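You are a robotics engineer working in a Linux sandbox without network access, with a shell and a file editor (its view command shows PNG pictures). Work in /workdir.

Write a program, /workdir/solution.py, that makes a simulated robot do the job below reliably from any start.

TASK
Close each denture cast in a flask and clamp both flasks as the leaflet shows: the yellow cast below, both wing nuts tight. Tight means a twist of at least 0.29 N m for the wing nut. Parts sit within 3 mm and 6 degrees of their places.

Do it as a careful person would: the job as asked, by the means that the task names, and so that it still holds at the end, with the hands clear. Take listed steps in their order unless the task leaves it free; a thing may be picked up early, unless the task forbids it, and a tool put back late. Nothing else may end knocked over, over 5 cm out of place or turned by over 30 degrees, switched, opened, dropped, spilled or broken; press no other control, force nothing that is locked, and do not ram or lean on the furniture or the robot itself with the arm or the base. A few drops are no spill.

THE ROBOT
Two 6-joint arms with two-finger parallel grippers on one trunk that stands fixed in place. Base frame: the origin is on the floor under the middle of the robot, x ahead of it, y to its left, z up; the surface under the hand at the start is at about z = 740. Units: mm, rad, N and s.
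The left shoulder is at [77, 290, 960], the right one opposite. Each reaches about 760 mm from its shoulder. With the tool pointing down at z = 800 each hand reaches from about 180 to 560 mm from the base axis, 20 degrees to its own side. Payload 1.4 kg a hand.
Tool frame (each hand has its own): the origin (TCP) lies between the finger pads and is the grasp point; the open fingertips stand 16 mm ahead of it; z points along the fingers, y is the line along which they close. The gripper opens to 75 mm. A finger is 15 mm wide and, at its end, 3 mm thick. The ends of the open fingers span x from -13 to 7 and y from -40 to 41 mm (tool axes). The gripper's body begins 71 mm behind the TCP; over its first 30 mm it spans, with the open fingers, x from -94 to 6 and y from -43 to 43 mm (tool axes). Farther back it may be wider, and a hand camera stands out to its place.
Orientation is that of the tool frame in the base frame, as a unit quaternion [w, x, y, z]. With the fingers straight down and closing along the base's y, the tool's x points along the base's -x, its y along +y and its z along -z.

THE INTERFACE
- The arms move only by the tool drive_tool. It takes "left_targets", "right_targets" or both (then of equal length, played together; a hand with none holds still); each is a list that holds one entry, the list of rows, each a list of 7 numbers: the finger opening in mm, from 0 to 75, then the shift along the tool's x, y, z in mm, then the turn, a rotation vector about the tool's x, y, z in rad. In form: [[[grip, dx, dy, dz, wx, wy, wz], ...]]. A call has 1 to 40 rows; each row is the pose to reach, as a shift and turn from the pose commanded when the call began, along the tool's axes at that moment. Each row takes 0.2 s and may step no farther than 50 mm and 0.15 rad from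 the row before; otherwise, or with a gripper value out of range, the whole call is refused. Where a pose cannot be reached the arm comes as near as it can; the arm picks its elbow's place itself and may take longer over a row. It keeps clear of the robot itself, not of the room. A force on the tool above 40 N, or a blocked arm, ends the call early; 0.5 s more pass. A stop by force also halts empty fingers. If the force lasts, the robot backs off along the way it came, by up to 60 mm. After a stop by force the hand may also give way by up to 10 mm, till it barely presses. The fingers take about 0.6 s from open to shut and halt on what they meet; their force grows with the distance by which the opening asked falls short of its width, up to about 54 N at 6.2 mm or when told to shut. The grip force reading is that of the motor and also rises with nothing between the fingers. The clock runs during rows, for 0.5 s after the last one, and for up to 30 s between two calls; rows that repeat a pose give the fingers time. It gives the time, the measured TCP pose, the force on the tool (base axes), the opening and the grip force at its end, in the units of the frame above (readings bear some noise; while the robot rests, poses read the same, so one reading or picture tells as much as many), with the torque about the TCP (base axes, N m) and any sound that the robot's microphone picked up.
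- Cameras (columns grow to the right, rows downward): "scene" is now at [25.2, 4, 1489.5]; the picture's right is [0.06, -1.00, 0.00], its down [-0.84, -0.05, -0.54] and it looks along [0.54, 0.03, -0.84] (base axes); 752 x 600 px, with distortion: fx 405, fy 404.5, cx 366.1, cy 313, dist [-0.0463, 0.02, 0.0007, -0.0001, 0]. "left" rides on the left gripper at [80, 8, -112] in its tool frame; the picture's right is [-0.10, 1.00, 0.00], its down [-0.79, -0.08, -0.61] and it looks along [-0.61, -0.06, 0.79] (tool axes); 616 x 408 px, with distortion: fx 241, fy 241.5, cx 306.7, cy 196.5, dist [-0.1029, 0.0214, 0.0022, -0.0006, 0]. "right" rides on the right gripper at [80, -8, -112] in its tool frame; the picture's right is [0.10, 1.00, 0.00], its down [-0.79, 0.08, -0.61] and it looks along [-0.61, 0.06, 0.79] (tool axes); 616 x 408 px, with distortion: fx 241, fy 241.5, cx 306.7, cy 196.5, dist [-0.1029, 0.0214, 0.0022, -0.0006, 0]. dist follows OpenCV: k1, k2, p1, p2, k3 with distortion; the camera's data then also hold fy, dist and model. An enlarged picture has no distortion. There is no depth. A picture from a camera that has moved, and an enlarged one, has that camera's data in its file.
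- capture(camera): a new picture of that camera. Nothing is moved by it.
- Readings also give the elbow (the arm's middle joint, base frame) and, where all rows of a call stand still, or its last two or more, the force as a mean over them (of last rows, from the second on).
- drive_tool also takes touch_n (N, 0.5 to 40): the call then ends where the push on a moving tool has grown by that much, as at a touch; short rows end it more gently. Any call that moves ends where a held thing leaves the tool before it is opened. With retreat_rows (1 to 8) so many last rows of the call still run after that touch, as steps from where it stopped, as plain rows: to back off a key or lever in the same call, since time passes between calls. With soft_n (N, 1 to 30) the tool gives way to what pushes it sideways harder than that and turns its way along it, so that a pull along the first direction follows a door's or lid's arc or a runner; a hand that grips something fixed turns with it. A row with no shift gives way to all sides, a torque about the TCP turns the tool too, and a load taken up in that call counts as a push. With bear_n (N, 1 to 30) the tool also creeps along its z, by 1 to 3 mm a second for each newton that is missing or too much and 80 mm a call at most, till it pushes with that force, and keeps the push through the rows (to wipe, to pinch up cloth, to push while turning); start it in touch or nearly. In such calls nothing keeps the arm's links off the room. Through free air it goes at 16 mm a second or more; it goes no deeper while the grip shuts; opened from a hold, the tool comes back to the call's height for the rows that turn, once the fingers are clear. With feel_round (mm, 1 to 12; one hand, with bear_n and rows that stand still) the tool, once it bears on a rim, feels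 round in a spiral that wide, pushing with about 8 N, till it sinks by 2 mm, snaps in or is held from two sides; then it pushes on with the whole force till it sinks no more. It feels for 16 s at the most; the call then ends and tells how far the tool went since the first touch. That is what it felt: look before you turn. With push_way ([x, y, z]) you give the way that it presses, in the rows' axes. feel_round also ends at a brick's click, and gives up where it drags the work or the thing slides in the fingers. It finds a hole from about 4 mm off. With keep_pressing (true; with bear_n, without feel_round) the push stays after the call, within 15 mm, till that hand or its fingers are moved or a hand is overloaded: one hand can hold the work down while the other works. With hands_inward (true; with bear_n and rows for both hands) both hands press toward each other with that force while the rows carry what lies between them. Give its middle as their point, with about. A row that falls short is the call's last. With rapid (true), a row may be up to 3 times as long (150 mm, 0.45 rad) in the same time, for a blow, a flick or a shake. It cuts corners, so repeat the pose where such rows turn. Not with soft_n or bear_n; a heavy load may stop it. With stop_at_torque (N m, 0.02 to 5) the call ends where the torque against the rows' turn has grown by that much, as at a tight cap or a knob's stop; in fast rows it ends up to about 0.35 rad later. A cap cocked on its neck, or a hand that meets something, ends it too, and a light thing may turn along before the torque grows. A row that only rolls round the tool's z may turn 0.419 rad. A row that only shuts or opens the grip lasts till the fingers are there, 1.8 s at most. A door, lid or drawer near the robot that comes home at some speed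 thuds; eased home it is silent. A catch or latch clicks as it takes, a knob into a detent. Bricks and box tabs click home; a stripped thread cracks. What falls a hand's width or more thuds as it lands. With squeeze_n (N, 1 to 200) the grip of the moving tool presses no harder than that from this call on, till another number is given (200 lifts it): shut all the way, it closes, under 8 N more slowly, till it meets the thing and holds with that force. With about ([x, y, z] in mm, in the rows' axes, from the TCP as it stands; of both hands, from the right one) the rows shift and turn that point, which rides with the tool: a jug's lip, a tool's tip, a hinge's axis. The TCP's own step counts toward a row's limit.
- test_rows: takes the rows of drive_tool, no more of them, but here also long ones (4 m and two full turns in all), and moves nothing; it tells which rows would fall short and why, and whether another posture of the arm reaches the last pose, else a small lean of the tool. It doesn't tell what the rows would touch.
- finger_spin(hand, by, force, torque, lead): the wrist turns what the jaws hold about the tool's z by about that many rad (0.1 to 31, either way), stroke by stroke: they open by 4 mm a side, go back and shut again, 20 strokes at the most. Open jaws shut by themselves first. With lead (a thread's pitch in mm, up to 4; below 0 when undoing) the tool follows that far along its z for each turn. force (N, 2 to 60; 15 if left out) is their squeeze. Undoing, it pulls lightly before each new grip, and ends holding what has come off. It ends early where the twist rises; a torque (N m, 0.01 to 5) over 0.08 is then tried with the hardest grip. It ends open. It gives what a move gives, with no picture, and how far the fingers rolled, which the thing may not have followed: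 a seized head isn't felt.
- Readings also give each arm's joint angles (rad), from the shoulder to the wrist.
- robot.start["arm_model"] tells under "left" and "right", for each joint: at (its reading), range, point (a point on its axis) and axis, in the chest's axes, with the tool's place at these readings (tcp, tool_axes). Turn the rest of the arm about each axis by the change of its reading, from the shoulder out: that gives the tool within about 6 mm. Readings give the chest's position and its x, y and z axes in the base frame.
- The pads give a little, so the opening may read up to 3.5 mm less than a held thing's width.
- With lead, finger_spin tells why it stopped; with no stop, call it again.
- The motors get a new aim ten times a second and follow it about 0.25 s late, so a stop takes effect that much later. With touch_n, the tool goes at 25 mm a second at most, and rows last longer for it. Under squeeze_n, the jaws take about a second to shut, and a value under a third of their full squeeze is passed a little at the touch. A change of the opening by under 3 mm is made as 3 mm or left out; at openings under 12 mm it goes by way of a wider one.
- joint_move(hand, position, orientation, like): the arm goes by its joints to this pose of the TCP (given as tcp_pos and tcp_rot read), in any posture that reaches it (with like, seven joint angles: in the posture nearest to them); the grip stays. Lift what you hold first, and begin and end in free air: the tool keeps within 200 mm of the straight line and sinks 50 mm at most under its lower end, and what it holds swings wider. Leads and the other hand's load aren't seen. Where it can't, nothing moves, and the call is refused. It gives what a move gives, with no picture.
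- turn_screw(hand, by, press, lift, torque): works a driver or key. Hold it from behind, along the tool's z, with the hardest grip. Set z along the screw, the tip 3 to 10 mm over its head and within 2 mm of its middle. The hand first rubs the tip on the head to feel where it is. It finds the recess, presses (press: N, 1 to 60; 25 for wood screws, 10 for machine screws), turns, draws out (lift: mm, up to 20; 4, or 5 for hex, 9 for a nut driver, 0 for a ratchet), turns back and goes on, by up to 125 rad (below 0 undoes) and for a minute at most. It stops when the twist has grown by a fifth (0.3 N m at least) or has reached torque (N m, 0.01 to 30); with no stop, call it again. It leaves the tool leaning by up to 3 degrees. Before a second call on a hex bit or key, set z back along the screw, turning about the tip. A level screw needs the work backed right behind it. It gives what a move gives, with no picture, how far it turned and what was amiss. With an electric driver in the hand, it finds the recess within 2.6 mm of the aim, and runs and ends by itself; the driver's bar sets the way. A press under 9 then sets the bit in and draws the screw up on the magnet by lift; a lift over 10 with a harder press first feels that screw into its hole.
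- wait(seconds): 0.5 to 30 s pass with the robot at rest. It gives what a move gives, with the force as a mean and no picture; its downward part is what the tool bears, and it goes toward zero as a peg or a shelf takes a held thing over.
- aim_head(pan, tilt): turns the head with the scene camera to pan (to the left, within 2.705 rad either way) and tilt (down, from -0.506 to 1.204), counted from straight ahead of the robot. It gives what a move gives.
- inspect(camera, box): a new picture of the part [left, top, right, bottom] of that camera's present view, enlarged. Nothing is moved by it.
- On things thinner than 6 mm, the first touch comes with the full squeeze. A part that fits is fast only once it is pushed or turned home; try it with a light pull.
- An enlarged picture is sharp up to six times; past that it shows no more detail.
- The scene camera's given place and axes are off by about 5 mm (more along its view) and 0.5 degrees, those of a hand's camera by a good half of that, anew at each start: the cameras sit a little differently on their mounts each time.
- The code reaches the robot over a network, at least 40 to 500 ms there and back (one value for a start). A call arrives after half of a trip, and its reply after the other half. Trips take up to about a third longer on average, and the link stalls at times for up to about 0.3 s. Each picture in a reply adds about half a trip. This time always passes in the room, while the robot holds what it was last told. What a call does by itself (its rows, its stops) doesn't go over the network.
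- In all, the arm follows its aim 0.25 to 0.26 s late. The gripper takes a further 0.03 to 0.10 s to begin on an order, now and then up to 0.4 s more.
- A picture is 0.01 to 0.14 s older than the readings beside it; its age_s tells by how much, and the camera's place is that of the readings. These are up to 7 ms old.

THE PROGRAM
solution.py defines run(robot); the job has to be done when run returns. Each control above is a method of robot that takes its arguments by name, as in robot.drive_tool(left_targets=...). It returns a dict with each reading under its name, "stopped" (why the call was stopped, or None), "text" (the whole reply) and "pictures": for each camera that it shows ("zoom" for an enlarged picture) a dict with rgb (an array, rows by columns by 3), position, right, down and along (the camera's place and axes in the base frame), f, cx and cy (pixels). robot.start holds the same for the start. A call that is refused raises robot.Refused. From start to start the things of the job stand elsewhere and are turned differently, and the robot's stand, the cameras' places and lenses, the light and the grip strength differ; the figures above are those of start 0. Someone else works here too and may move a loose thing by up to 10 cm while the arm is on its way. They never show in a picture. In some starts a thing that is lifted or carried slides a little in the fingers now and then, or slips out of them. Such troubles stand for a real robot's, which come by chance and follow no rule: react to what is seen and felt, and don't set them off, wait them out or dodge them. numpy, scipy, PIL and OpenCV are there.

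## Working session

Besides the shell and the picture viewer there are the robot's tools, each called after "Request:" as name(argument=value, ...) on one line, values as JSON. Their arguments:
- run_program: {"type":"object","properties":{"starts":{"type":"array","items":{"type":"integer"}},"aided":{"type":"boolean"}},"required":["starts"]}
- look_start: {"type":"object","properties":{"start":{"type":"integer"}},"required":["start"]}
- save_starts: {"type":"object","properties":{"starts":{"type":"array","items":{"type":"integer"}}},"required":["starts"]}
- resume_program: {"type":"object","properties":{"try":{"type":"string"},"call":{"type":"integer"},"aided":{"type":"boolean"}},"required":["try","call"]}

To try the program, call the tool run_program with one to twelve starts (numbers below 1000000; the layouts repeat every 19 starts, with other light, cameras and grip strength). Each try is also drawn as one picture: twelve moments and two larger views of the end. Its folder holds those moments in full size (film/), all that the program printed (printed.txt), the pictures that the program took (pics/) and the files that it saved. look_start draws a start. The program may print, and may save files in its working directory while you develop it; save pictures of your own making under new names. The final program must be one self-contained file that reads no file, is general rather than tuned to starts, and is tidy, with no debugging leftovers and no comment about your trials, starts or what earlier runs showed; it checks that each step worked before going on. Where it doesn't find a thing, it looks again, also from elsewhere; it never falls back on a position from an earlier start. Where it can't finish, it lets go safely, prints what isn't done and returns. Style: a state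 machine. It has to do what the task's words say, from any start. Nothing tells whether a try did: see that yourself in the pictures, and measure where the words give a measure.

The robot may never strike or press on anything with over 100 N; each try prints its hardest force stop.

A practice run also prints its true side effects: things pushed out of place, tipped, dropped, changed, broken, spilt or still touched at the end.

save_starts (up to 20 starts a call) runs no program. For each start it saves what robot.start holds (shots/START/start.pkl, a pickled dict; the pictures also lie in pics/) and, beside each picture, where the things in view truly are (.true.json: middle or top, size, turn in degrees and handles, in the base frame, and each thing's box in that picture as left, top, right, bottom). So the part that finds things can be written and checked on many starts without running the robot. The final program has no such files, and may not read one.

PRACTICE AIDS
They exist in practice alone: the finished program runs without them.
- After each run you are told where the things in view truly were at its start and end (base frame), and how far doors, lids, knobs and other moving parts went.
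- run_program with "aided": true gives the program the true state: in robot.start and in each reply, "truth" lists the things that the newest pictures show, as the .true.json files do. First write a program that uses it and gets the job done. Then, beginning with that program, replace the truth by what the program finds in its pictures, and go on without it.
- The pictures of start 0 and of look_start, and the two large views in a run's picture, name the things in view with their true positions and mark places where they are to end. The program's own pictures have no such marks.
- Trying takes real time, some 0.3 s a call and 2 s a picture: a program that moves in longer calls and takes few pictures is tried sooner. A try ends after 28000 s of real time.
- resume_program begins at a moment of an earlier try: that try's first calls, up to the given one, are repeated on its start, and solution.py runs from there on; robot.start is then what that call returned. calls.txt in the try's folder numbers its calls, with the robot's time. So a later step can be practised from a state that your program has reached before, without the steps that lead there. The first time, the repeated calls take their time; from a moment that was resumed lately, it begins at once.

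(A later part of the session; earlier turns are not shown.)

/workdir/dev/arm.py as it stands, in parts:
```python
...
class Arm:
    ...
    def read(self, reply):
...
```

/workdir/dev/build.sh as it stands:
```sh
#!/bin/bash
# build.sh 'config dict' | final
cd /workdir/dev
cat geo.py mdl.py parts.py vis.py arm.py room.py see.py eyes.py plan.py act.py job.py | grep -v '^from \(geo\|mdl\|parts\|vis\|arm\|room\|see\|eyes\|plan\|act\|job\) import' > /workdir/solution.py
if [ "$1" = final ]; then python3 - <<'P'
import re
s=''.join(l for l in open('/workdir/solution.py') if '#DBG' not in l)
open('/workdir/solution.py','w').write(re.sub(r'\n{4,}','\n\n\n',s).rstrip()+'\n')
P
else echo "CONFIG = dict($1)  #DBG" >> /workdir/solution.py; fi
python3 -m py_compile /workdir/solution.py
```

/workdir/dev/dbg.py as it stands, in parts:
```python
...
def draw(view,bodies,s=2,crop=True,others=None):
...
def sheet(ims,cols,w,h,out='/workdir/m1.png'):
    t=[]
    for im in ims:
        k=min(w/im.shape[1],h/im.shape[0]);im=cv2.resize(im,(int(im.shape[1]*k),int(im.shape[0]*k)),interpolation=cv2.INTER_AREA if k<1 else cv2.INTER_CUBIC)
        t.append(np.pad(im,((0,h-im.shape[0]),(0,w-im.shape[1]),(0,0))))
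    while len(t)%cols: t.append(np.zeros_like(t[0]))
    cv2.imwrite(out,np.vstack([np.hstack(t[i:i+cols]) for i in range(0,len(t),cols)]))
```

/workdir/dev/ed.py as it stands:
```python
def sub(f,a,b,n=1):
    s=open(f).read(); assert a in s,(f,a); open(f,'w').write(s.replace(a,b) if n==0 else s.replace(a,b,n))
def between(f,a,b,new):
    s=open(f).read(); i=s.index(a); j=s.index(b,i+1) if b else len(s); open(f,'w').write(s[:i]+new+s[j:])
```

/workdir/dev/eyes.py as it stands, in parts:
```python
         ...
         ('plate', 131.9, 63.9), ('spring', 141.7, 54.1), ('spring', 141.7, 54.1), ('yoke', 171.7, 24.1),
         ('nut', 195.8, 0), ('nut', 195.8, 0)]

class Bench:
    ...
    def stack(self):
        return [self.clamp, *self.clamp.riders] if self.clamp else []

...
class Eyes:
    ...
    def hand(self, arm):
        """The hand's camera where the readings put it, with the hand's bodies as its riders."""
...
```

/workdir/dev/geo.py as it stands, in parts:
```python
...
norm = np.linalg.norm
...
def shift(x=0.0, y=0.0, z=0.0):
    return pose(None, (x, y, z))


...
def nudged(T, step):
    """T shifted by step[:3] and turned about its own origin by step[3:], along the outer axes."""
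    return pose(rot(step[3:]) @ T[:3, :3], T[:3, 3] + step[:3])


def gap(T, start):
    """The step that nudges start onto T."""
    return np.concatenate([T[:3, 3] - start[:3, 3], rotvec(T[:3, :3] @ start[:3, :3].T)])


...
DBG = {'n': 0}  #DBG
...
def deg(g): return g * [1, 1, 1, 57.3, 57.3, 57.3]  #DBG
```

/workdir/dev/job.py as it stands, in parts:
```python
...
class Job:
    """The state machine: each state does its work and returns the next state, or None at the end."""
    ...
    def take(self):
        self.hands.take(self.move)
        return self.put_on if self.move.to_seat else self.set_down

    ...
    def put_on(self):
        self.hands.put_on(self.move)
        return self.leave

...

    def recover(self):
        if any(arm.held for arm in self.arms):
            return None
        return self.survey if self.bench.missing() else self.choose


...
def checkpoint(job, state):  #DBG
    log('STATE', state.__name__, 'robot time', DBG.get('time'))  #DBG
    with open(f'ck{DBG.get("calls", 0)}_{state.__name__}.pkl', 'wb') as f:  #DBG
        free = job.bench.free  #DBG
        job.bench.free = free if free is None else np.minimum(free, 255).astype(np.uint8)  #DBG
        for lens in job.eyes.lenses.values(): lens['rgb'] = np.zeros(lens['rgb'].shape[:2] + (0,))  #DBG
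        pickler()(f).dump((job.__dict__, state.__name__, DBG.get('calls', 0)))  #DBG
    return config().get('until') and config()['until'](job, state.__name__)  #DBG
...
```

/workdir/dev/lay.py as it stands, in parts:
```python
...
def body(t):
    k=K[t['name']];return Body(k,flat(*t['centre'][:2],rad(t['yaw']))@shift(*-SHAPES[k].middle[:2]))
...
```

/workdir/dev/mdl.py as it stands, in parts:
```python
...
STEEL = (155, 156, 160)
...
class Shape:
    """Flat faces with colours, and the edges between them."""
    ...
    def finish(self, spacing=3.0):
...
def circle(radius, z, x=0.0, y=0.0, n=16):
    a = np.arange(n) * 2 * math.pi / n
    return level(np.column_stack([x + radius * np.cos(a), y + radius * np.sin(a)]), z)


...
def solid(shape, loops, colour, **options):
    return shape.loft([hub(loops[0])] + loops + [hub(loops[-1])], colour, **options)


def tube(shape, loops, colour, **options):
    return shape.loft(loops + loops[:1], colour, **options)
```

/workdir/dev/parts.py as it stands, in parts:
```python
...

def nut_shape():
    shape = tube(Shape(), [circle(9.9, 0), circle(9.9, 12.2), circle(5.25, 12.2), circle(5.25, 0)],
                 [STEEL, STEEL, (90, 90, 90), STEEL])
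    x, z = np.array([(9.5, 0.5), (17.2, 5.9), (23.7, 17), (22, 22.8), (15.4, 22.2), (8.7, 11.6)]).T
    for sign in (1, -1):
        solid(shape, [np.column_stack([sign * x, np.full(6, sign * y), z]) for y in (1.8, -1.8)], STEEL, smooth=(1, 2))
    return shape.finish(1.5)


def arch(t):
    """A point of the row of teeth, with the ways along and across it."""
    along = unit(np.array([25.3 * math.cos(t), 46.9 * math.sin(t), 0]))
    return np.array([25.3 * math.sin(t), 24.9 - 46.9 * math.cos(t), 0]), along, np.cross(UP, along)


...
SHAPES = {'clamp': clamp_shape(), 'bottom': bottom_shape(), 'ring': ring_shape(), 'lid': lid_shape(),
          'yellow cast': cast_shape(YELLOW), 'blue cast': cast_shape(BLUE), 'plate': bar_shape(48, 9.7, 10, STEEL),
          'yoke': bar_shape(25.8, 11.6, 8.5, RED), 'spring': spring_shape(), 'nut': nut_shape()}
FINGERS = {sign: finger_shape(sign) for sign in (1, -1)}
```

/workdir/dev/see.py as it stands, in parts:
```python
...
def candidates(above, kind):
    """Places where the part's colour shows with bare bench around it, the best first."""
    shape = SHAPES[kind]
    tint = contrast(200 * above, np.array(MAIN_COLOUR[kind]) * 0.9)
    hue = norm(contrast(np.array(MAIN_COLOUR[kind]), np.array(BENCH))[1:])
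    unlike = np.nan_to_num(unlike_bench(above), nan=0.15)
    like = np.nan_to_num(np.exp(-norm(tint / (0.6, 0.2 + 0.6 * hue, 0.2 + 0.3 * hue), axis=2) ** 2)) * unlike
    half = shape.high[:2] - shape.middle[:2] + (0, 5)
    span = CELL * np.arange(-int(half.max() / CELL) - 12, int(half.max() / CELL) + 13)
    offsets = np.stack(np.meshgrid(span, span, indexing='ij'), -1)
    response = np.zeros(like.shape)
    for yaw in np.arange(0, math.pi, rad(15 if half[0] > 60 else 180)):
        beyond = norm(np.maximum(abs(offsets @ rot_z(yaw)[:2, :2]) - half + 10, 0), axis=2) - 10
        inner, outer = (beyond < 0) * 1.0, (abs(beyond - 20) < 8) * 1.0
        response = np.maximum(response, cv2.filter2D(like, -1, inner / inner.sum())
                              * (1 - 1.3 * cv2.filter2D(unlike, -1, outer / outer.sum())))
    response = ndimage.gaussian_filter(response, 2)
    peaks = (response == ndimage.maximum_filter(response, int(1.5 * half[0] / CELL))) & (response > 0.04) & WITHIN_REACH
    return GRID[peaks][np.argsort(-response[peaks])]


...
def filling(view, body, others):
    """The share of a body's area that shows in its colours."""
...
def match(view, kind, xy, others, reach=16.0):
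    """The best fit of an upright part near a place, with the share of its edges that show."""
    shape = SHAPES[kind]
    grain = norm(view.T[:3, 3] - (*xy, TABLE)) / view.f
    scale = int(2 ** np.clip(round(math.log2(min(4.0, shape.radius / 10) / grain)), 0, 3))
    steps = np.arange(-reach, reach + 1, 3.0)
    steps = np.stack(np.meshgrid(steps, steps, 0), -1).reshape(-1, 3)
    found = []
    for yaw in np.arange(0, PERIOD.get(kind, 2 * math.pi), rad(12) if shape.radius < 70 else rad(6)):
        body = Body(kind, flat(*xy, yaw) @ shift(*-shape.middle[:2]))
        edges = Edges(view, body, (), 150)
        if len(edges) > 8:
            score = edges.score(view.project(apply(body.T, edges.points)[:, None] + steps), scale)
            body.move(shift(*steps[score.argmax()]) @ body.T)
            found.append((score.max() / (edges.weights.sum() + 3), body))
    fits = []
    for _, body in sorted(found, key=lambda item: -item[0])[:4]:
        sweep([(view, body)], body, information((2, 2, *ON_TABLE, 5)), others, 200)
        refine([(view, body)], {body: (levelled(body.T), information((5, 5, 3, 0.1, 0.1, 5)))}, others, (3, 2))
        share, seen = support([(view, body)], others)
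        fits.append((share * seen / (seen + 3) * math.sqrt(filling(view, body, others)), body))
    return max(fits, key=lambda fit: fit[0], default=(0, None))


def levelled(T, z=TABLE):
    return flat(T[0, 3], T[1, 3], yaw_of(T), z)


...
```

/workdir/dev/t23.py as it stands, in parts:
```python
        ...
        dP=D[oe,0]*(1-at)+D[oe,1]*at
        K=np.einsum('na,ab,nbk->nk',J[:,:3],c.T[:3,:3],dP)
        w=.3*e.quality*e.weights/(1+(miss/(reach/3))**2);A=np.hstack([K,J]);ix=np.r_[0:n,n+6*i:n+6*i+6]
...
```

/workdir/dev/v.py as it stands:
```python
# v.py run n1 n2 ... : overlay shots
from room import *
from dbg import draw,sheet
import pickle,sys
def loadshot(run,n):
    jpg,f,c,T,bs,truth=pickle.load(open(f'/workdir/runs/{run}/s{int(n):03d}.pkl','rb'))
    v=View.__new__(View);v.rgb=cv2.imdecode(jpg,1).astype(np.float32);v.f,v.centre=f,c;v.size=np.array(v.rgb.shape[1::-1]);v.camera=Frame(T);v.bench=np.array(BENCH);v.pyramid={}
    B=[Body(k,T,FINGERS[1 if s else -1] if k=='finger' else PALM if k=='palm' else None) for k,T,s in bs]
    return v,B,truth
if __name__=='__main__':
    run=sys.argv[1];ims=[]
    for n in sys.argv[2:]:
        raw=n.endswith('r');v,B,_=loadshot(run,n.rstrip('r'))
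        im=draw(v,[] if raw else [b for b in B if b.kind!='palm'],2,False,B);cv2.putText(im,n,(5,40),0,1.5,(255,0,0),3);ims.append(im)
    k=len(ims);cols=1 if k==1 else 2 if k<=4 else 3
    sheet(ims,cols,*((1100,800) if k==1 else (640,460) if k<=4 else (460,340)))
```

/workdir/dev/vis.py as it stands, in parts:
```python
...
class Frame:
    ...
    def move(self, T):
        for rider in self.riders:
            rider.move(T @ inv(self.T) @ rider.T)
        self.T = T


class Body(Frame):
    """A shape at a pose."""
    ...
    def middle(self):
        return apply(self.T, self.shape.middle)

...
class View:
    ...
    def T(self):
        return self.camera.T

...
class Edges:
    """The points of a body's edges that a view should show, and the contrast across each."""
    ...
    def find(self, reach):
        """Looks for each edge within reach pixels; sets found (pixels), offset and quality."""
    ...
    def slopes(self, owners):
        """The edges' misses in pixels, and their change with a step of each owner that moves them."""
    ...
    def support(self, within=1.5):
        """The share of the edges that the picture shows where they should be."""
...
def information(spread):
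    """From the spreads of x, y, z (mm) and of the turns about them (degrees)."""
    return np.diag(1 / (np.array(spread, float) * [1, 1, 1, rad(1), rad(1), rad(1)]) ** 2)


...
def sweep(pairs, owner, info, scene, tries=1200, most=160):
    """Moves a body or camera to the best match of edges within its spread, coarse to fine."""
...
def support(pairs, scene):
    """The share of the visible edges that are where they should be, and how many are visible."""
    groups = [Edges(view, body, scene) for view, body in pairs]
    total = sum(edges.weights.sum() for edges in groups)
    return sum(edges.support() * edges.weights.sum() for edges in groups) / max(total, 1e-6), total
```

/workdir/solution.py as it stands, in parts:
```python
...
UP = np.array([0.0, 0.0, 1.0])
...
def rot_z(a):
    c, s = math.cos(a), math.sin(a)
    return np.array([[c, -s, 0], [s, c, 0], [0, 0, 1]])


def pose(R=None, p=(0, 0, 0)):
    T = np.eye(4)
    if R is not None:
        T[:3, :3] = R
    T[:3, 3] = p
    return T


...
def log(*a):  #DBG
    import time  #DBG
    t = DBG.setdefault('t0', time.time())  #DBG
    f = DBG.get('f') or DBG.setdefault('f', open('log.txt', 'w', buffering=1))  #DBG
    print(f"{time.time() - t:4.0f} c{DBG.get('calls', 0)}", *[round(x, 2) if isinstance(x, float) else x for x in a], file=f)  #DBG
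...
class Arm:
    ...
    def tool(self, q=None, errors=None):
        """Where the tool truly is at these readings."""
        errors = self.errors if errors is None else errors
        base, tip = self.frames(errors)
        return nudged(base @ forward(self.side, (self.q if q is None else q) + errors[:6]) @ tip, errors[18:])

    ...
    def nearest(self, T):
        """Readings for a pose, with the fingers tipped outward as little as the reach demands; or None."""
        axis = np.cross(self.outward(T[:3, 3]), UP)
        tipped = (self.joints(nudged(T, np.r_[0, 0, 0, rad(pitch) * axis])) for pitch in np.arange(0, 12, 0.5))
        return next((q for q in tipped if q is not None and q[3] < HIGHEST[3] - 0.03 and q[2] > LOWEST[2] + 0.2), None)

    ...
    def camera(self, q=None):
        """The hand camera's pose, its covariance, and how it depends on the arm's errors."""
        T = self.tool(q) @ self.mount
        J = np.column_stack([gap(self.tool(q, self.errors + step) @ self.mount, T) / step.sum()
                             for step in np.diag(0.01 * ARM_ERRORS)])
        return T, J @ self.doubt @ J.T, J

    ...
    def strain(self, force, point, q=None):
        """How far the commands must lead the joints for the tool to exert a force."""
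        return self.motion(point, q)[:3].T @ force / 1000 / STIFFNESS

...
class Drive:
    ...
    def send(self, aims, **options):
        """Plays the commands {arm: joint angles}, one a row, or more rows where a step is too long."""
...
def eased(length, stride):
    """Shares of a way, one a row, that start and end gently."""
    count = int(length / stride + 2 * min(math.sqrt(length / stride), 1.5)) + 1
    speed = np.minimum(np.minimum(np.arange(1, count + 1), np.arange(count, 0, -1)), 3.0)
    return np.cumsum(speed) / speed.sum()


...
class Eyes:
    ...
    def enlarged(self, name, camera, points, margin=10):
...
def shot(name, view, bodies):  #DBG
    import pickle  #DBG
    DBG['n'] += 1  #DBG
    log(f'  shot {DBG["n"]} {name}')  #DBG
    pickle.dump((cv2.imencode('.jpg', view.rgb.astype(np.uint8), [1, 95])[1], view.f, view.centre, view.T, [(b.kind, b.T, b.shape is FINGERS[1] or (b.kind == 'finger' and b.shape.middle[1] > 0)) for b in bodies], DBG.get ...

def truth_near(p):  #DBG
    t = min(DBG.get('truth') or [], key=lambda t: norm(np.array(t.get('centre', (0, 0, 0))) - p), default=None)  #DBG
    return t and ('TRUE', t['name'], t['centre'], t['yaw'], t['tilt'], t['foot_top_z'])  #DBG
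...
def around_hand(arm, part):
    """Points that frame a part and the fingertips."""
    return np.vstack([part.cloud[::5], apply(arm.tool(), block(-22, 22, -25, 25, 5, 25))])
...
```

```bash
cd /workdir/dev; export OMP_NUM_THREADS=1; tail -c 700 t13.py; cp parts.py parts_old.txt
python3 - <<'E'
from ed import *
between('parts.py','def nut_shape','def arch','''def nut_shape():
    """Bright steel mirrors what is above it, so the faces get colours that shading makes all alike."""
    shape = tube(Shape(), [circle(9.9, 0), circle(9.9, 12.2), circle(5.25, 12.2), circle(5.25, 0)],
                 [STEEL, MIRROR, (125, 125, 125), STEEL], smooth=(0, 1, 3))
    x, z = np.array([(9.5, 0.5), (17.2, 5.9), (23.7, 17), (22, 22.8), (15.4, 22.2), (8.7, 11.6)]).T
    for sign in (1, -1):
        solid(shape, [np.column_stack([sign * x, np.full(6, sign * y), z]) for y in (1.8, -1.8)], [STEEL, MIRROR, STEEL],
              smooth=(1, 2))
    return shape.finish(1.5)


''')
sub('mdl.py','RED = ','MIRROR = (92, 92, 95)\nRED = ')
E
cat > t25.py <<'E'
from v import *
P0=dict(r=9.9,h=12.2,ri=5.25,t=1.8,x0=9.5,z0=.5,x1=17.2,z1=5.9,x2=23.7,z2=17,x3=22,z3=22.8,x4=15.4,z4=22.2,x5=8.7,z5=11.6)
def make(p):
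    shape = tube(Shape(), [circle(p['r'], 0), circle(p['r'], p['h']), circle(p['ri'], p['h']), circle(p['ri'], 0)],
                 [STEEL, MIRROR, (125, 125, 125), STEEL], smooth=(0, 1, 3))
    x, z = np.array([(p[f'x{k}'],p[f'z{k}']) for k in range(6)]).T
    for sign in (1, -1):
        solid(shape, [np.column_stack([sign * x, np.full(6, sign * y), z]) for y in (p['t'], -p['t'])], [STEEL, MIRROR, STEEL], smooth=(1, 2))
    return shape
V=[]
for n,mode in ((17,'t'),(18,'t'),(19,'h'),(21,'t'),(22,'t'),(23,'t'),(38,'t')):
    v,B,_=loadshot('020_start7',n);c=min([b for b in B if b.kind=='nut'],key=lambda b:norm(b.middle-v.T[:3,3]))
    pr=(levelled(c.T),information((5,5,.8,.25,.25,5))) if mode=='t' else (c.T,information((5,5,5,3,3,3)))
    sweep([(v,c)],c,information((2,2,.5,.2,.2,2)),B)
    V.append((v,B,c,pr,mode,n))
p=dict(P0);keys=list(p);sig=np.ones(len(keys))*.7
for it,reach in enumerate((6,6,5,4,4,3,3,3)):
    sh=make(p).finish(1.5);E0=sh.edges
    D=np.stack([(np.array(make({**p,k:p[k]+s*.05}).edges,float)-E0)/.05 for k,s in zip(keys,sig)],-1)
    n=len(keys);H=np.zeros((n+6*len(V),)*2);g=np.zeros(len(H));H[:n,:n]=np.eye(n);g[:n]=[(p[k]-P0[k])/s for k,s in zip(keys,sig)];sup=[]
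    for i,(v,B,c,pr,mode,_) in enumerate(V):
        c.shape=sh
        e=Edges(v,c,B,1500);sup.append(e.support());e.find(reach);miss,sl=e.slopes([c]);J=sl[c]
        oe,at=c.shape.on_edge[e.index],c.shape.at[e.index][:,None,None]
        dP=D[oe,0]*(1-at)+D[oe,1]*at
        K=np.einsum('na,ab,nbk->nk',J[:,:3],c.T[:3,:3],dP)
        w=.3*e.quality*e.weights/(1+(miss/(reach/3))**2);A=np.hstack([K,J]);ix=np.r_[0:n,n+6*i:n+6*i+6]
        H[np.ix_(ix,ix)]+=A.T@(w[:,None]*A);g[ix]+=A.T@(w*miss);s=slice(n+6*i,n+6*i+6);H[s,s]+=pr[1];g[s]+=pr[1]@gap(c.T,pr[0])
    st=-np.linalg.solve(H,g)
    for k,s,d in zip(keys,sig,st): p[k]+=s*d
    for i,(v,B,c,*_) in enumerate(V): c.move(nudged(c.T,st[n+6*i:n+6*i+6]))
    print(np.round(np.array(sup)*100),round(np.mean(sup),3))
print({k:round(float(x),2) for k,x in p.items()})
for v,B,c,pr,mode,n in V: print(n,deg(gap(c.T,pr[0])))
sheet([draw(v,[c],4,True,B) for v,B,c,pr,m,n in V],4,320,400)
E
sed -i 's/^from room import/from see import/' v.py; python3 t25.py
```

```text
 D.append(m[0].middle-b.middle)
        if abs(dy)>6: bad.append(('yaw',b.kind,round(dy)))
        rv=max([s for s,f in search.fits if f and f is not m[0] and (norm(f.middle-b.middle)<25 and f.kind!=b.kind or f.kind==b.kind and not any(o.kind==b.kind and norm(f.middle-o.middle)<25 for o in truth))],default=0)
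        E.append(f'{b.kind[:3]}{m[0].share*100:.0f}/{rv*100:.0f}')
    print(r[-2:],round(t,1),' '.join(E),bad,np.mean(D,0).round(1)[:2],np.std(D,0).round(1)[:2],flush=True)
    a=from_above(V);a[fr<1]*=.5;a[cell_of(ob[ob[:,2]<745])]=(1.2,0,0);ims.append((np.nan_to_num(a)[::-1,::-1,::-1]*200).clip(0,255).astype(np.uint8))
sheet(ims,4,440,228,'/workdir/m%d.png'%(1+(int(sys.argv[1])>0)))
[96.0 65.0 66.0 86.0 80.0 59.0 57.0] 0.728
[97.0 68.0 72.0 89.0 80.0 60.0 61.0] 0.754
[97.0 69.0 73.0 90.0 80.0 61.0 61.0] 0.759
[95.0 72.0 77.0 89.0 80.0 62.0 61.0] 0.766
[95.0 74.0 77.0 90.0 81.0 62.0 62.0] 0.772
[95.0 74.0 77.0 90.0 81.0 62.0 62.0] 0.773
[95.0 74.0 77.0 89.0 81.0 63.0 62.0] 0.773
[95.0 74.0 79.0 89.0 81.0 63.0 62.0] 0.776
{'r': 9.9, 'h': 12.26, 'ri': 5.25, 't': 1.95, 'x0': 8.96, 'z0': 1.6, 'x1': 17.1, 'z1': 5.59, 'x2': 23.73, 'z2': 17.2, 'x3': 22.16, 'z3': 22.65, 'x4': 15.63, 'z4': 22.2, 'x5': 8.89, 'z5': 11.44}
17 [ 0.4  0.0 -0.0  0.0  0.0  0.0]
18 [ 0.1 -0.1 -0.0 -0.0 -0.0  0.9]
19 [ 0.5  0.0 -0.3  0.2  1.4 -0.5]
21 [ 0.3 -0.2 -0.6  0.0  0.0  0.1]
22 [-0.1 -0.0  0.1  0.0  0.0 -0.1]
23 [-0.2  0.2  0.1  0.0  0.0 -0.2]
38 [-0.6  0.5  0.2  0.0  0.1 -0.3]
```

View /workdir/m1.png

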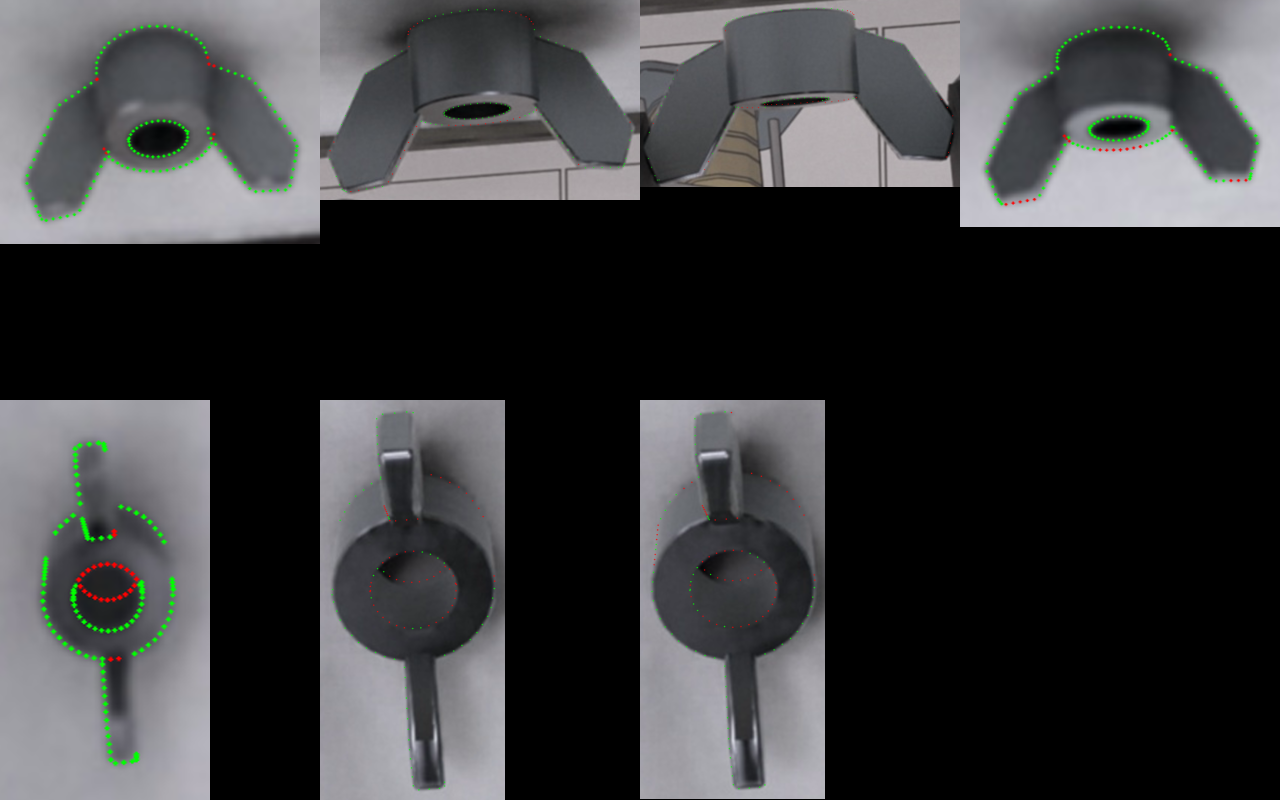

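```bash
cd /workdir/dev; export OMP_NUM_THREADS=1
python3 - <<'E'
from ed import *
between('parts.py','def nut_shape','def arch','''def nut_shape():
    """Bright steel mirrors what is above it, so the faces get colours that shading makes all alike."""
    shape = solid(Shape(), [circle(9.9, 0), circle(9.9, 12.25), circle(5.25, 12.25), circle(5.25, 0.5)],
                  [STEEL, STEEL, MIRROR, (125, 125, 125), (69, 69, 69)], smooth=(1, 2, 4))
    x, z = np.array([(9.2, 1.3), (17.1, 5.6), (23.7, 17.2), (22.2, 22.7), (15.6, 22.2), (8.9, 11.5)]).T
    for sign in (1, -1):
        solid(shape, [np.column_stack([sign * x, np.full(6, sign * y), z]) for y in (1.95, -1.95)], [STEEL, MIRROR, STEEL],
              smooth=(1, 2))
    return shape.finish(1.5)


''')
sub('eyes.py',"('nut', 195.8, 0), ('nut', 195.8, 0)","('nut', 192.3, 3.5), ('nut', 192.3, 3.5)")
sub('job.py','''    def recover(self):''','''    def exp(self):  #DBG
        exec(open('/workdir/dev/exp.py').read() if 0 else EXP, globals(), dict(self=self))  #DBG

    def recover(self):''')
E
(python3 t13.py 0 10 > o1.txt 2>&1 &) ; python3 t13.py 10 19 > o2.txt 2>&1; sleep 20; cat o1.txt o2.txt | sed 's/\(cla\|bot\|rin\|lid\|yel\|blu\|pla\|yok\|spr\)[0-9]*\/[0-9]* //g'
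```

```text
19 14.9 nut80/39 nut59/39 [] [-7.3 -2.4] [0.5 0.8]
20 14.7 nut59/23 nut76/23 [] [-3.1 -0.7] [1.2 0.5]
21 15.4 nut75/36 nut53/36 [] [0.3 2.5] [2.2 0.8]
22 14.7 nut50/32 nut77/32 [] [0.5 3.9] [1.5 0.7]
23 14.0 nut77/38 nut58/38 [] [3.9 1.8] [1.5 0.7]
24 15.8 nut49/23 nut62/23 [] [8.0 8.5] [0.9 0.8]
25 14.9 nut56/35 nut53/35 [] [9.3 1.0] [0.6 0.4]
26 14.2 nut51/37 nut75/37 [] [-2.1  4.2] [0.5 0.6]
27 14.1 nut54/29 nut50/29 [] [1.6 5.1] [0.5 0.3]
28 14.3 nut81/30 nut83/30 [] [-1.2 -0.8] [2.1 0.9]
29 15.4 nut72/36 nut56/36 [] [-3.8 -1.3] [0.7 0.9]
30 14.9 nut79/32 nut78/32 [] [ 0.9 -8.0] [4.4 2.1]
31 14.9 nut72/29 nut52/29 [] [4.5 3.4] [0.6 0.6]
32 14.7 nut61/29 [('miss', 'nut', [756.0, 293.0], [('nut', np.float64(0.4))])] [-5.7 -5.3] [1.4 0.7]
33 15.4 nut78/40 nut57/40 [] [ 6.5 -3.2] [1.1 0.5]
34 15.2 nut54/35 nut55/35 [] [2.2 2.6] [0.5 0.6]
35 15.2 nut65/27 nut51/27 [] [ 6.5 -1.0] [0.5 0.6]
36 14.9 nut78/33 nut70/33 [] [-6.3 -0.2] [0.5 0.5]
37 14.9 nut49/28 nut53/28 [] [0.1 6.7] [1.9 1.1]
```

```bash
cd /workdir/dev; export OMP_NUM_THREADS=1
python3 - <<'E'
from ed import *
between('parts.py','def nut_shape','def arch','''def nut_shape(top, smooth):
    """Bright steel: its top is light when seen from the side, and dark where it mirrors the hand."""
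    shape = solid(Shape(), [circle(9.9, 0), circle(9.9, 12.25), circle(5.25, 12.25), circle(5.25, 0.5)],
                  [STEEL, STEEL, top, (110, 110, 110), (61, 61, 61)], smooth=smooth)
    x, z = np.array([(9.2, 1.3), (17.1, 5.6), (23.7, 17.2), (22.2, 22.7), (15.6, 22.2), (8.9, 11.5)]).T
    for sign in (1, -1):
        solid(shape, [np.column_stack([sign * x, np.full(6, sign * y), z]) for y in (1.95, -1.95)], [STEEL, top, STEEL],
              smooth=(1, 2))
    return shape.finish(1.5)


''')
sub('parts.py',"'nut': nut_shape()}","'nut': nut_shape((92, 92, 95), (1, 2))}\nFROM_AFAR = {**SHAPES, 'nut': nut_shape(STEEL, ())}")
sub('see.py',"    shape = SHAPES[kind]\n    grain","    shape = FROM_AFAR[kind]\n    grain")
sub('see.py',"shift(*-shape.middle[:2]))","shift(*-shape.middle[:2]), shape)")
sub('see.py',"math.sqrt(filling(view, body, others)), body))","math.sqrt(filling(view, body, others)), Body(kind, body.T)))")
E
(python3 t13.py 0 10 > o1.txt 2>&1 &) ; python3 t13.py 10 19 > o2.txt 2>&1; sleep 20; cat o1.txt o2.txt | sed 's/\(cla\|bot\|rin\|lid\|yel\|blu\|pla\|yok\)[0-9]*\/[0-9]* //g'
```

```text
19 14.2 spr71/0 spr73/0 nut72/32 nut71/32 [] [-7.2 -2.4] [0.5 0.8]
20 13.2 spr77/0 spr73/14 nut72/26 nut70/26 [] [-3.1 -0.7] [1.2 0.5]
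21 13.3 spr70/0 spr67/0 nut72/36 nut70/36 [] [0.4 2.5] [2.2 0.8]
22 14.2 spr60/6 spr61/6 nut70/30 nut74/30 [] [0.5 4.0] [1.5 0.8]
23 13.8 spr69/0 spr71/0 nut77/35 nut72/35 [] [3.9 1.8] [1.5 0.7]
24 12.9 spr67/0 spr65/15 nut70/29 nut78/29 [] [8.1 8.5] [0.9 0.8]
25 13.0 spr65/26 spr62/6 nut69/30 nut67/30 [] [9.3 1.1] [0.6 0.4]
26 12.1 spr68/0 spr71/0 nut65/31 nut74/31 [] [-2.0  4.2] [0.5 0.6]
27 12.2 spr68/8 spr66/8 nut71/27 nut64/27 [] [1.6 5.1] [0.5 0.3]
28 13.1 spr72/10 spr68/10 nut72/27 nut66/27 [] [-1.2 -0.8] [2.1 0.9]
29 14.1 spr66/0 spr62/0 nut72/32 nut68/32 [] [-3.8 -1.3] [0.7 0.9]
30 13.9 spr69/0 spr69/0 nut70/26 nut77/26 [] [ 0.9 -8.0] [4.4 2.1]
31 13.7 spr65/7 spr57/7 nut71/22 nut66/22 [] [4.5 3.4] [0.6 0.6]
32 14.2 spr68/0 spr65/0 nut58/30 nut75/30 [] [-5.6 -5.1] [1.4 0.9]
33 14.1 spr68/0 spr69/0 nut67/34 nut67/34 [] [ 6.5 -3.2] [1.1 0.5]
34 12.7 spr66/0 spr70/0 nut67/29 nut73/29 [] [2.2 2.6] [0.5 0.6]
35 12.8 spr67/6 spr70/6 nut74/35 nut64/35 [] [ 6.5 -1.0] [0.5 0.6]
36 13.0 spr70/6 spr64/6 nut73/27 nut83/27 [] [-6.3 -0.2] [0.5 0.5]
37 13.3 spr63/6 spr64/6 nut64/37 nut65/37 [] [0.1 6.6] [1.9 1.1]
```

```bash
cd /workdir/dev; export OMP_NUM_THREADS=1
python3 - <<'E'
from ed import *
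between('job.py','    def exp(self)','    def recover','')
sub('build.sh','else echo "CONFIG','else [ -n "$2" ] && cat $2 >> /workdir/solution.py; echo "CONFIG')
E
cat > x1.py <<'E'
def about(T, point, angle, drop=0.0):
    return shift(*point - drop * UP) @ pose(rot_z(angle)) @ shift(*-point) @ T
def exp(self):
    h=self.hands; m=self.move; arm=m.arm; d=h.drive
    h.take(m)
    h.put_on(m)
    log('ON', arm.q, DBG['truth'] and truth_near(arm.held.middle))
    checkpoint(self, self.exp)
    axis=(arm.tool()@arm.hold)[:3,3]
    for k in range(6):
        T=arm.tool()
        path=np.array([arm.nearest(about(T,axis,-s*math.pi/6)) for s in eased(math.pi/6,0.1)])
        aims=arm.aims(path)+arm.strain(-3*UP,axis)
        d.send({arm:[*aims,aims[-1],aims[-1]]})
        log('turn',k,(arm.q-path[-1])*1000,deg(gap(arm.tool(),T)),arm.force,arm.torque*100,arm.opening)
        v=self.eyes.enlarged(arm.name,self.eyes.hand(arm),around_hand(arm,arm.held));shot('t',v,self.bench.bodies+v.camera.riders)
        log([t for t in DBG['truth'] if 'nut' in t['name']])
    return None
Job.exp=exp
E
./build.sh "cap=900, resume='/workdir/runs/020_start7/ck506_take.pkl', state='exp'" x1.py
```

```text
(no output)
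```

Request:
resume_program(try="020_start7", call=506, aided=true)

```text
start 7: the program ran to its end; ended at 1144 s after 47 calls; force stops 0; side effects: fl nut1 is still touched; picture: runs/021_start7/film.png
truly, at the start (base frame, mm): flask clamp middle [512.0, -34.0, 838.0], turned -70.0 degrees; flask bottom middle [354.0, 243.0, 753.0], turned -10.0 degrees; yellow denture cast middle [394.0, -383.0, 753.0], turned 165.0 degrees; flask ring middle [461.0, 411.0, 756.0], turned -180.0 degrees; flask lid middle [398.0, -230.0, 745.0], turned -90.0 degrees; flask bottom middle [540.0, 135.0, 753.0], turned 172.0 degrees; blue denture cast middle [534.0, -384.0, 753.0], turned 177.0 degrees; flask ring middle [551.0, 284.0, 756.0], turned 96.0 degrees; flask lid middle [499.0, -250.0, 745.0], turned -90.0 degrees; pressure plate middle [374.0, -83.0, 745.0], turned -91.0 degrees; red yoke middle [627.0, -312.0, 746.0], turned 100.0 degrees; green spring middle [555.0, 412.0, 755.0], turned 171.0 degrees; green spring middle [407.0, 137.0, 755.0], turned -74.0 degrees; wing nut middle [736.0, 247.0, 751.0], turned 52.0 degrees; wing nut middle [710.0, 88.0, 751.0], turned 92.0 degrees
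truly, at the end (base frame, mm): flask clamp middle [374.0, 11.0, 838.0], turned -87.0 degrees; flask bottom middle [372.0, 10.0, 767.0], turned -87.0 degrees; flask ring middle [372.0, 11.0, 792.0], turned -87.0 degrees; flask lid middle [373.0, 11.0, 866.0], turned -87.0 degrees; flask bottom middle [373.0, 11.0, 826.0], turned -87.0 degrees; flask ring middle [373.0, 11.0, 851.0], turned -87.0 degrees; flask lid middle [372.0, 11.0, 807.0], turned -87.0 degrees; pressure plate middle [374.0, 12.0, 877.0], turned 93.0 degrees; red yoke middle [374.0, 11.0, 918.0], turned -87.0 degrees; green spring middle [371.0, 80.0, 897.0], turned 132.0 degrees; green spring middle [377.0, -57.0, 897.0], turned 116.0 degrees; wing nut middle [370.0, 79.0, 946.0], turned -131.0 degrees
```

```bash
cd /workdir; grep -v "  shot" runs/021_start7/log.txt | sed 's/np.float64//g; s/  */ /g' | cut -c1-330; cd dev; ls ../runs/021_start7/s*.pkl | tail -1
```

```text
 0 c506 STATE exp robot time None
 6 c508 f l n29 [ 2.3 6.6 -5.1 3.6 3.0 2.1] mm [ 0.3 1.5 -1.8] None [-1.1 0.2 -0.6]
 7 c509 locate l w1 f241 share 0.97 seen 83 [ 0.1 -0.0 -0.0 -0.0 -0.0 -0.0]
 9 c510 f l n7 [ 3.4 7.5 -11.8 4.1 -2.0 -2.3] mm [ 1.9 0.9 -0.5] None [0.1 0.7 0.1]
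 10 c511 locate l w1 f885 share 0.63 seen 77 [-0.1 -0.1 -0.0 -0.0 -0.0 0.0]
 11 c512 f l n1 [-0.5 -0.3 0.3 -0.9 1.6 -0.1] mm [ 0.1 -0.0 -0.0] None [ 0.8 -0.4 0.2]
 13 c513 f l n7 [ 2.2 2.1 -0.8 -0.2 3.3 4.3] mm [ 0.5 1.4 -0.9] None [-1.6 -0.4 -0.2]
 14 c514 f l n1 [ 0.6 -0.3 -0.9 1.3 -2.8 -1.1] mm [ 0.0 -0.2 0.5] None [-1.3 0.6 -0.2]
 14 c514 at grasp [ 0.2 -0.1 -0.0 0.1 0.5 0.0]
 15 c515 gripped nut 18.9 of 20 force 50.6
 18 c516 f l n6 [-0.6 12.0 2.4 1.6 1.8 0.1] mm [-3.2 0.8 -5.9] nut [-1.3 0.6 -1.4]
 19 c517 held s1 share 0.61 seen 69 [-0.1 -0.1 0.3 -0.1 -0.4 0.1]
 24 c518 f l n7 [ 4.4 8.3 12.6 -3.2 -4.0 5.9] mm [-2.0 2.0 -6.4] nut [ 0.2 0.0 -1.0]
 25 c519 locate l w1 f241 share 0.88 seen 104 [-1.7 -0.1 -0.2 0.0 -0.1 -0.0]
 31 c520 f l n13 [ 3.5 3.4 1.2 -2.4 2.8 -1.0] mm [ 1.3 1.4 -1.7] nut [ 0.7 0.5 -0.2]
 32 c521 locate l w1 f623 share 0.85 seen 162 [-0.0 0.4 -0.1 -0.1 -0.2 0.0]
 32 c521 held s1 share 0.62 seen 69 [-0.3 -0.0 0.3 -0.1 -0.2 -0.0]
 33 c521 line up [-1.8 -2.1 -5.1 -1.0 -1.3 0.0] step [ 0.0 15.7 0.0 0.0 -15.0 -10.9]
 35 c522 f l n1 [-0.2 -0.7 -1.0 0.3 5.1 -1.1] mm [0.4 0.6 0.3] nut [ 1.9 -1.2 0.4]
 36 c523 locate l w1 f640 share 0.86 seen 152 [-0.4 0.1 -0.0 -0.0 -0.1 -0.0]
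 36 c523 held s1 share 0.63 seen 68 [0.0 0.0 0.0 0.0 0.0 0.1]
 36 c523 line up [-0.5 -0.8 -0.3 -0.5 -1.5 -0.0] step [ 0.0 0.0 0.0 0.0 -5.1 0.0]
 39 c524 f l n1 [-0.3 -0.3 -0.0 2.2 -0.2 1.9] mm [-0.5 0.1 0.2] nut [ 0.4 0.4 -0.9]
 40 c525 locate l w1 f650 share 0.86 seen 147 [ 0.2 0.1 -0.1 -0.0 -0.1 -0.0]
 40 c525 held s1 share 0.62 seen 67 [-0.0 0.0 0.1 0.1 0.1 0.2]
 40 c525 line up [ 0.0 -0.2 -0.7 -0.1 -1.8 0.0] step [0.0 0.0 0.0 0.0 0.0 0.0]
 44 c526 lowered [ 0.0 -0.7 3.4 -0.8 -2.6 0.0] [-0.8 0.5 0.9]
 46 c527 locate l w1 f662 share 0.83 seen 139 [-0.5 -0.3 0.2 -0.0 -0.0 0.0]
 46 c527 held s1 share 0.64 seen 69 [ 0.1 0.0 -0.1 -0.1 0.1 -0.1]
 46 c527 seen [ 0.5 -0.2 3.1 -0.8 -2.7 -0.0] ('TRUE', 'wing nut', [371.0, 79.0, 945.0], 47.0, 3, [933.0, 958.0])
 52 c528 f l n4 [ 1.2 -3.6 12.5 -6.7 -2.1 0.4] mm [-0.9 0.6 -1.6] nut [ 0.3 1.0 -1.0]
 54 c529 locate l w1 f653 share 0.85 seen 142 [ 0.3 -0.3 -0.1 -0.0 -0.1 -0.0]
 54 c529 held s1 share 0.61 seen 66 [-0.1 -0.0 0.1 0.1 -0.0 -0.0]
 54 c529 line up [ 1.2 -0.7 -1.3 -1.2 -3.7 0.0] step [ 0.0 7.2 -6.1 0.0 0.0 0.0]
 56 c530 f l n1 [-0.7 -6.6 5.2 0.1 1.5 0.0] mm [-1.1 0.5 1.2] nut [ 0.2 0.5 -0.4]
 57 c531 locate l w1 f649 share 0.87 seen 144 [-0.1 0.0 -0.0 -0.0 -0.0 0.0]
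 57 c531 held s1 share 0.61 seen 65 [-0.1 -0.0 0.1 0.0 -0.1 0.0]
 57 c531 line up [ 1.0 -0.6 -1.1 -1.3 -3.5 -0.0] step [ 0.0 0.0 0.0 0.0 0.0 21.2]
 59 c532 f l n1 [-1.3 -0.3 0.4 -0.8 0.5 -0.0] mm [-0.2 -0.4 -0.0] nut [-0.8 1.0 0.3]
 61 c533 locate l w1 f659 share 0.87 seen 137 [ 0.1 0.2 0.1 -0.0 -0.0 0.0]
 61 c533 held s1 share 0.61 seen 67 [ 0.1 0.0 -0.1 0.0 0.0 0.0]
 61 c533 line up [ 0.4 0.2 -1.2 -1.2 -3.5 -0.0] step [0.0 0.0 0.0 0.0 0.0 0.0]
 65 c534 lowered [ 0.1 -1.1 2.9 -1.9 -4.5 0.0] [-1.5 0.7 1.9]
 67 c535 locate l w1 f662 share 0.76 seen 133 [-0.5 -0.4 0.1 -0.0 -0.0 -0.0]
 67 c535 held s1 share 0.64 seen 70 [ 0.2 -0.0 -0.2 0.0 0.2 -0.1]
 67 c535 seen [ 0.6 -0.5 2.6 -1.7 -4.6 -0.0] ('TRUE', 'wing nut', [371.0, 79.0, 946.0], 49.0, 5, [933.0, 959.0])
 74 c536 f l n4 [-0.1 8.7 6.8 -3.5 -1.9 -1.8] mm [-0.7 0.1 -4.7] nut [-1.5 0.2 -0.6]
 75 c537 locate l w1 f663 share 0.83 seen 133 [ 0.1 0.0 -0.1 -0.0 -0.1 -0.0]
 75 c537 held s1 share 0.60 seen 65 [-0.1 -0.0 -0.0 0.1 -0.1 0.0]
 75 c537 line up [ 1.0 -0.5 1.8 -1.1 -4.1 -0.0] step [ 0.0 -5.1 0.0 0.0 0.0 18.0]
 77 c538 f l n1 [ 0.4 4.5 -0.9 -0.5 1.0 0.1] mm [ 0.5 0.1 -1.5] nut [-0.8 0.4 0.0]
 78 c539 locate l w1 f659 share 0.85 seen 134 [-0.5 -0.1 -0.2 -0.0 -0.0 -0.0]
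 78 c539 held s1 share 0.58 seen 67 [ 0.0 -0.0 0.0 -0.0 0.1 -0.0]
 78 c539 line up [ 0.2 0.1 1.7 -1.0 -4.0 -0.0] step [0.0 0.0 0.0 0.0 0.0 0.0]
 82 c540 lowered [ 0.3 0.0 2.8 -1.6 -4.8 -0.0] [-0.8 0.3 2.6]
 84 c541 locate l w1 f668 share 0.79 seen 131 [-0.4 -0.0 0.2 -0.0 -0.0 0.0]
 84 c541 held s1 share 0.62 seen 69 [ 0.0 0.0 -0.0 0.0 0.0 0.2]
 84 c541 seen [ 0.7 0.1 2.5 -1.5 -4.8 -0.0] ('TRUE', 'wing nut', [372.0, 79.0, 946.0], 50.0, 6, [933.0, 959.0])
 84 c541 ON [-0.5 0.6 1.2 1.5 -0.1 1.3] ('TRUE', 'wing nut', [372.0, 79.0, 946.0], 50.0, 6, [933.0, 959.0])
 84 c541 STATE exp robot time 1121.6
 96 c542 turn 0 [-5.4 -1.0 3.9 2.0 5.6 3.6] [ -2.0 -0.7 -0.6 -0.5 -2.0 -30.1] [-3.8 2.8 0.6] [-8.0 -2.0 4.0] 18.9
 98 c543 [{'name': 'wing nut', 'centre': [736.0, 247.0, 751.0], 'size': [48.0, 20.0, 23.0], 'yaw': 52.0, 'tilt': 0, 'foot_top_z': [740.0, 763.0]}, {'name': 'wing nut', 'centre': [371.0, 79.0, 945.0], 'size': [48.0, 20.0, 23.0], 'yaw': 20.0, 'tilt': 3, 'foot_top_z': [933.0, 958.0]}]
 109 c544 turn 1 [-3.2 3.0 -5.6 -3.8 3.0 -1.1] [ 0.9 -0.9 -0.3 -0.3 -1.2 -30.3] [-6.1 3.0 0.1] [-6.0 5.0 4.0] 18.9
 110 c545 [{'name': 'wing nut', 'centre': [736.0, 247.0, 751.0], 'size': [48.0, 20.0, 23.0], 'yaw': 52.0, 'tilt': 0, 'foot_top_z': [740.0, 763.0]}, {'name': 'wing nut', 'centre': [371.0, 79.0, 945.0], 'size': [48.0, 20.0, 23.0], 'yaw': -10.0, 'tilt': 3, 'foot_top_z': [933.0, 957.0]}]
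 122 c546 turn 2 [-1.4 -1.0 -0.9 -0.6 4.5 -5.9] [ -0.4 0.5 0.6 0.2 -0.1 -30.4] [ 3.6 -1.6 3.7] [-6.0 10.0 3.0] 18.9
 124 c547 [{'name': 'wing nut', 'centre': [736.0, 247.0, 751.0], 'size': [48.0, 20.0, 23.0], 'yaw': 52.0, 'tilt': 0, 'foot_top_z': [740.0, 763.0]}, {'name': 'wing nut', 'centre': [371.0, 79.0, 945.0], 'size': [48.0, 20.0, 23.0], 'yaw': -41.0, 'tilt': 3, 'foot_top_z': [933.0, 957.0]}]
 135 c548 turn 3 [-0.8 -0.8 0.6 -3.6 -1.3 3.1] [ -0.6 -0.4 -0.0 -0.2 -0.1 -29.9] [ 3.6 -0.8 3.5] [0.0 3.0 9.0] 18.9
 136 c549 [{'name': 'wing nut', 'centre': [736.0, 247.0, 751.0], 'size': [48.0, 20.0, 23.0], 'yaw': 52.0, 'tilt': 0, 'foot_top_z': [740.0, 763.0]}, {'name': 'wing nut', 'centre': [370.0, 79.0, 945.0], 'size': [48.0, 20.0, 23.0], 'yaw': -71.0, 'tilt': 3, 'foot_top_z': [933.0, 958.0]}]
 146 c550 turn 4 [ -1.6 -4.7 7.5 -10.9 3.2 -2.4] [ -0.2 0.2 -0.1 -0.0 -0.5 -30.2] [ 3.7 -1.7 4.7] [8.0 7.0 5.0] 18.9
 148 c551 [{'name': 'wing nut', 'centre': [736.0, 247.0, 751.0], 'size': [48.0, 20.0, 23.0], 'yaw': 52.0, 'tilt': 0, 'foot_top_z': [740.0, 763.0]}, {'name': 'wing nut', 'centre': [370.0, 79.0, 946.0], 'size': [48.0, 20.0, 23.0], 'yaw': -101.0, 'tilt': 4, 'foot_top_z': [933.0, 958.0]}]
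 158 c552 turn 5 [ 8.2 -4.6 7.0 -13.8 -0.9 2.6] [ 2.0 2.5 -0.0 -0.4 -0.5 -29.4] [ 2.1 -1.6 3.7] [ 6.0 -2.0 1.0] 18.9
 160 c553 [{'name': 'wing nut', 'centre': [736.0, 247.0, 751.0], 'size': [48.0, 20.0, 23.0], 'yaw': 52.0, 'tilt': 0, 'foot_top_z': [740.0, 763.0]}, {'name': 'wing nut', 'centre': [370.0, 79.0, 946.0], 'size': [48.0, 20.0, 23.0], 'yaw': -131.0, 'tilt': 4, 'foot_top_z': [933.0, 958.0]}]
../runs/021_start7/s032.pkl
```

```bash
cd /workdir/dev; export OMP_NUM_THREADS=1; grep "shot" ../runs/021_start7/log.txt | tr '\n' ';' | sed 's/  */ /g'; python3 v.py 021_start7 10r 26r 29r 32r
```

```text
 7 c509 shot 1 around; 10 c511 shot 2 at; 19 c517 shot 3 held; 25 c519 shot 4 around; 32 c521 shot 5 at; 32 c521 shot 6 held; 36 c523 shot 7 at; 36 c523 shot 8 held; 40 c525 shot 9 at; 40 c525 shot 10 held; 46 c527 shot 11 at; 46 c527 shot 12 held; 54 c529 shot 13 at; 54 c529 shot 14 held; 57 c531 shot 15 at; 57 c531 shot 16 held; 61 c533 shot 17 at; 61 c533 shot 18 held; 67 c535 shot 19 at; 67 c535 shot 20 held; 75 c537 shot 21 at; 75 c537 shot 22 held; 78 c539 shot 23 at; 78 c539 shot 24 held; 84 c541 shot 25 at; 84 c541 shot 26 held; 98 c543 shot 27 t; 110 c545 shot 28 t; 124 c547 shot 29 t; 136 c549 shot 30 t; 148 c551 shot 31 t; 160 c553 shot 32 t;
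```

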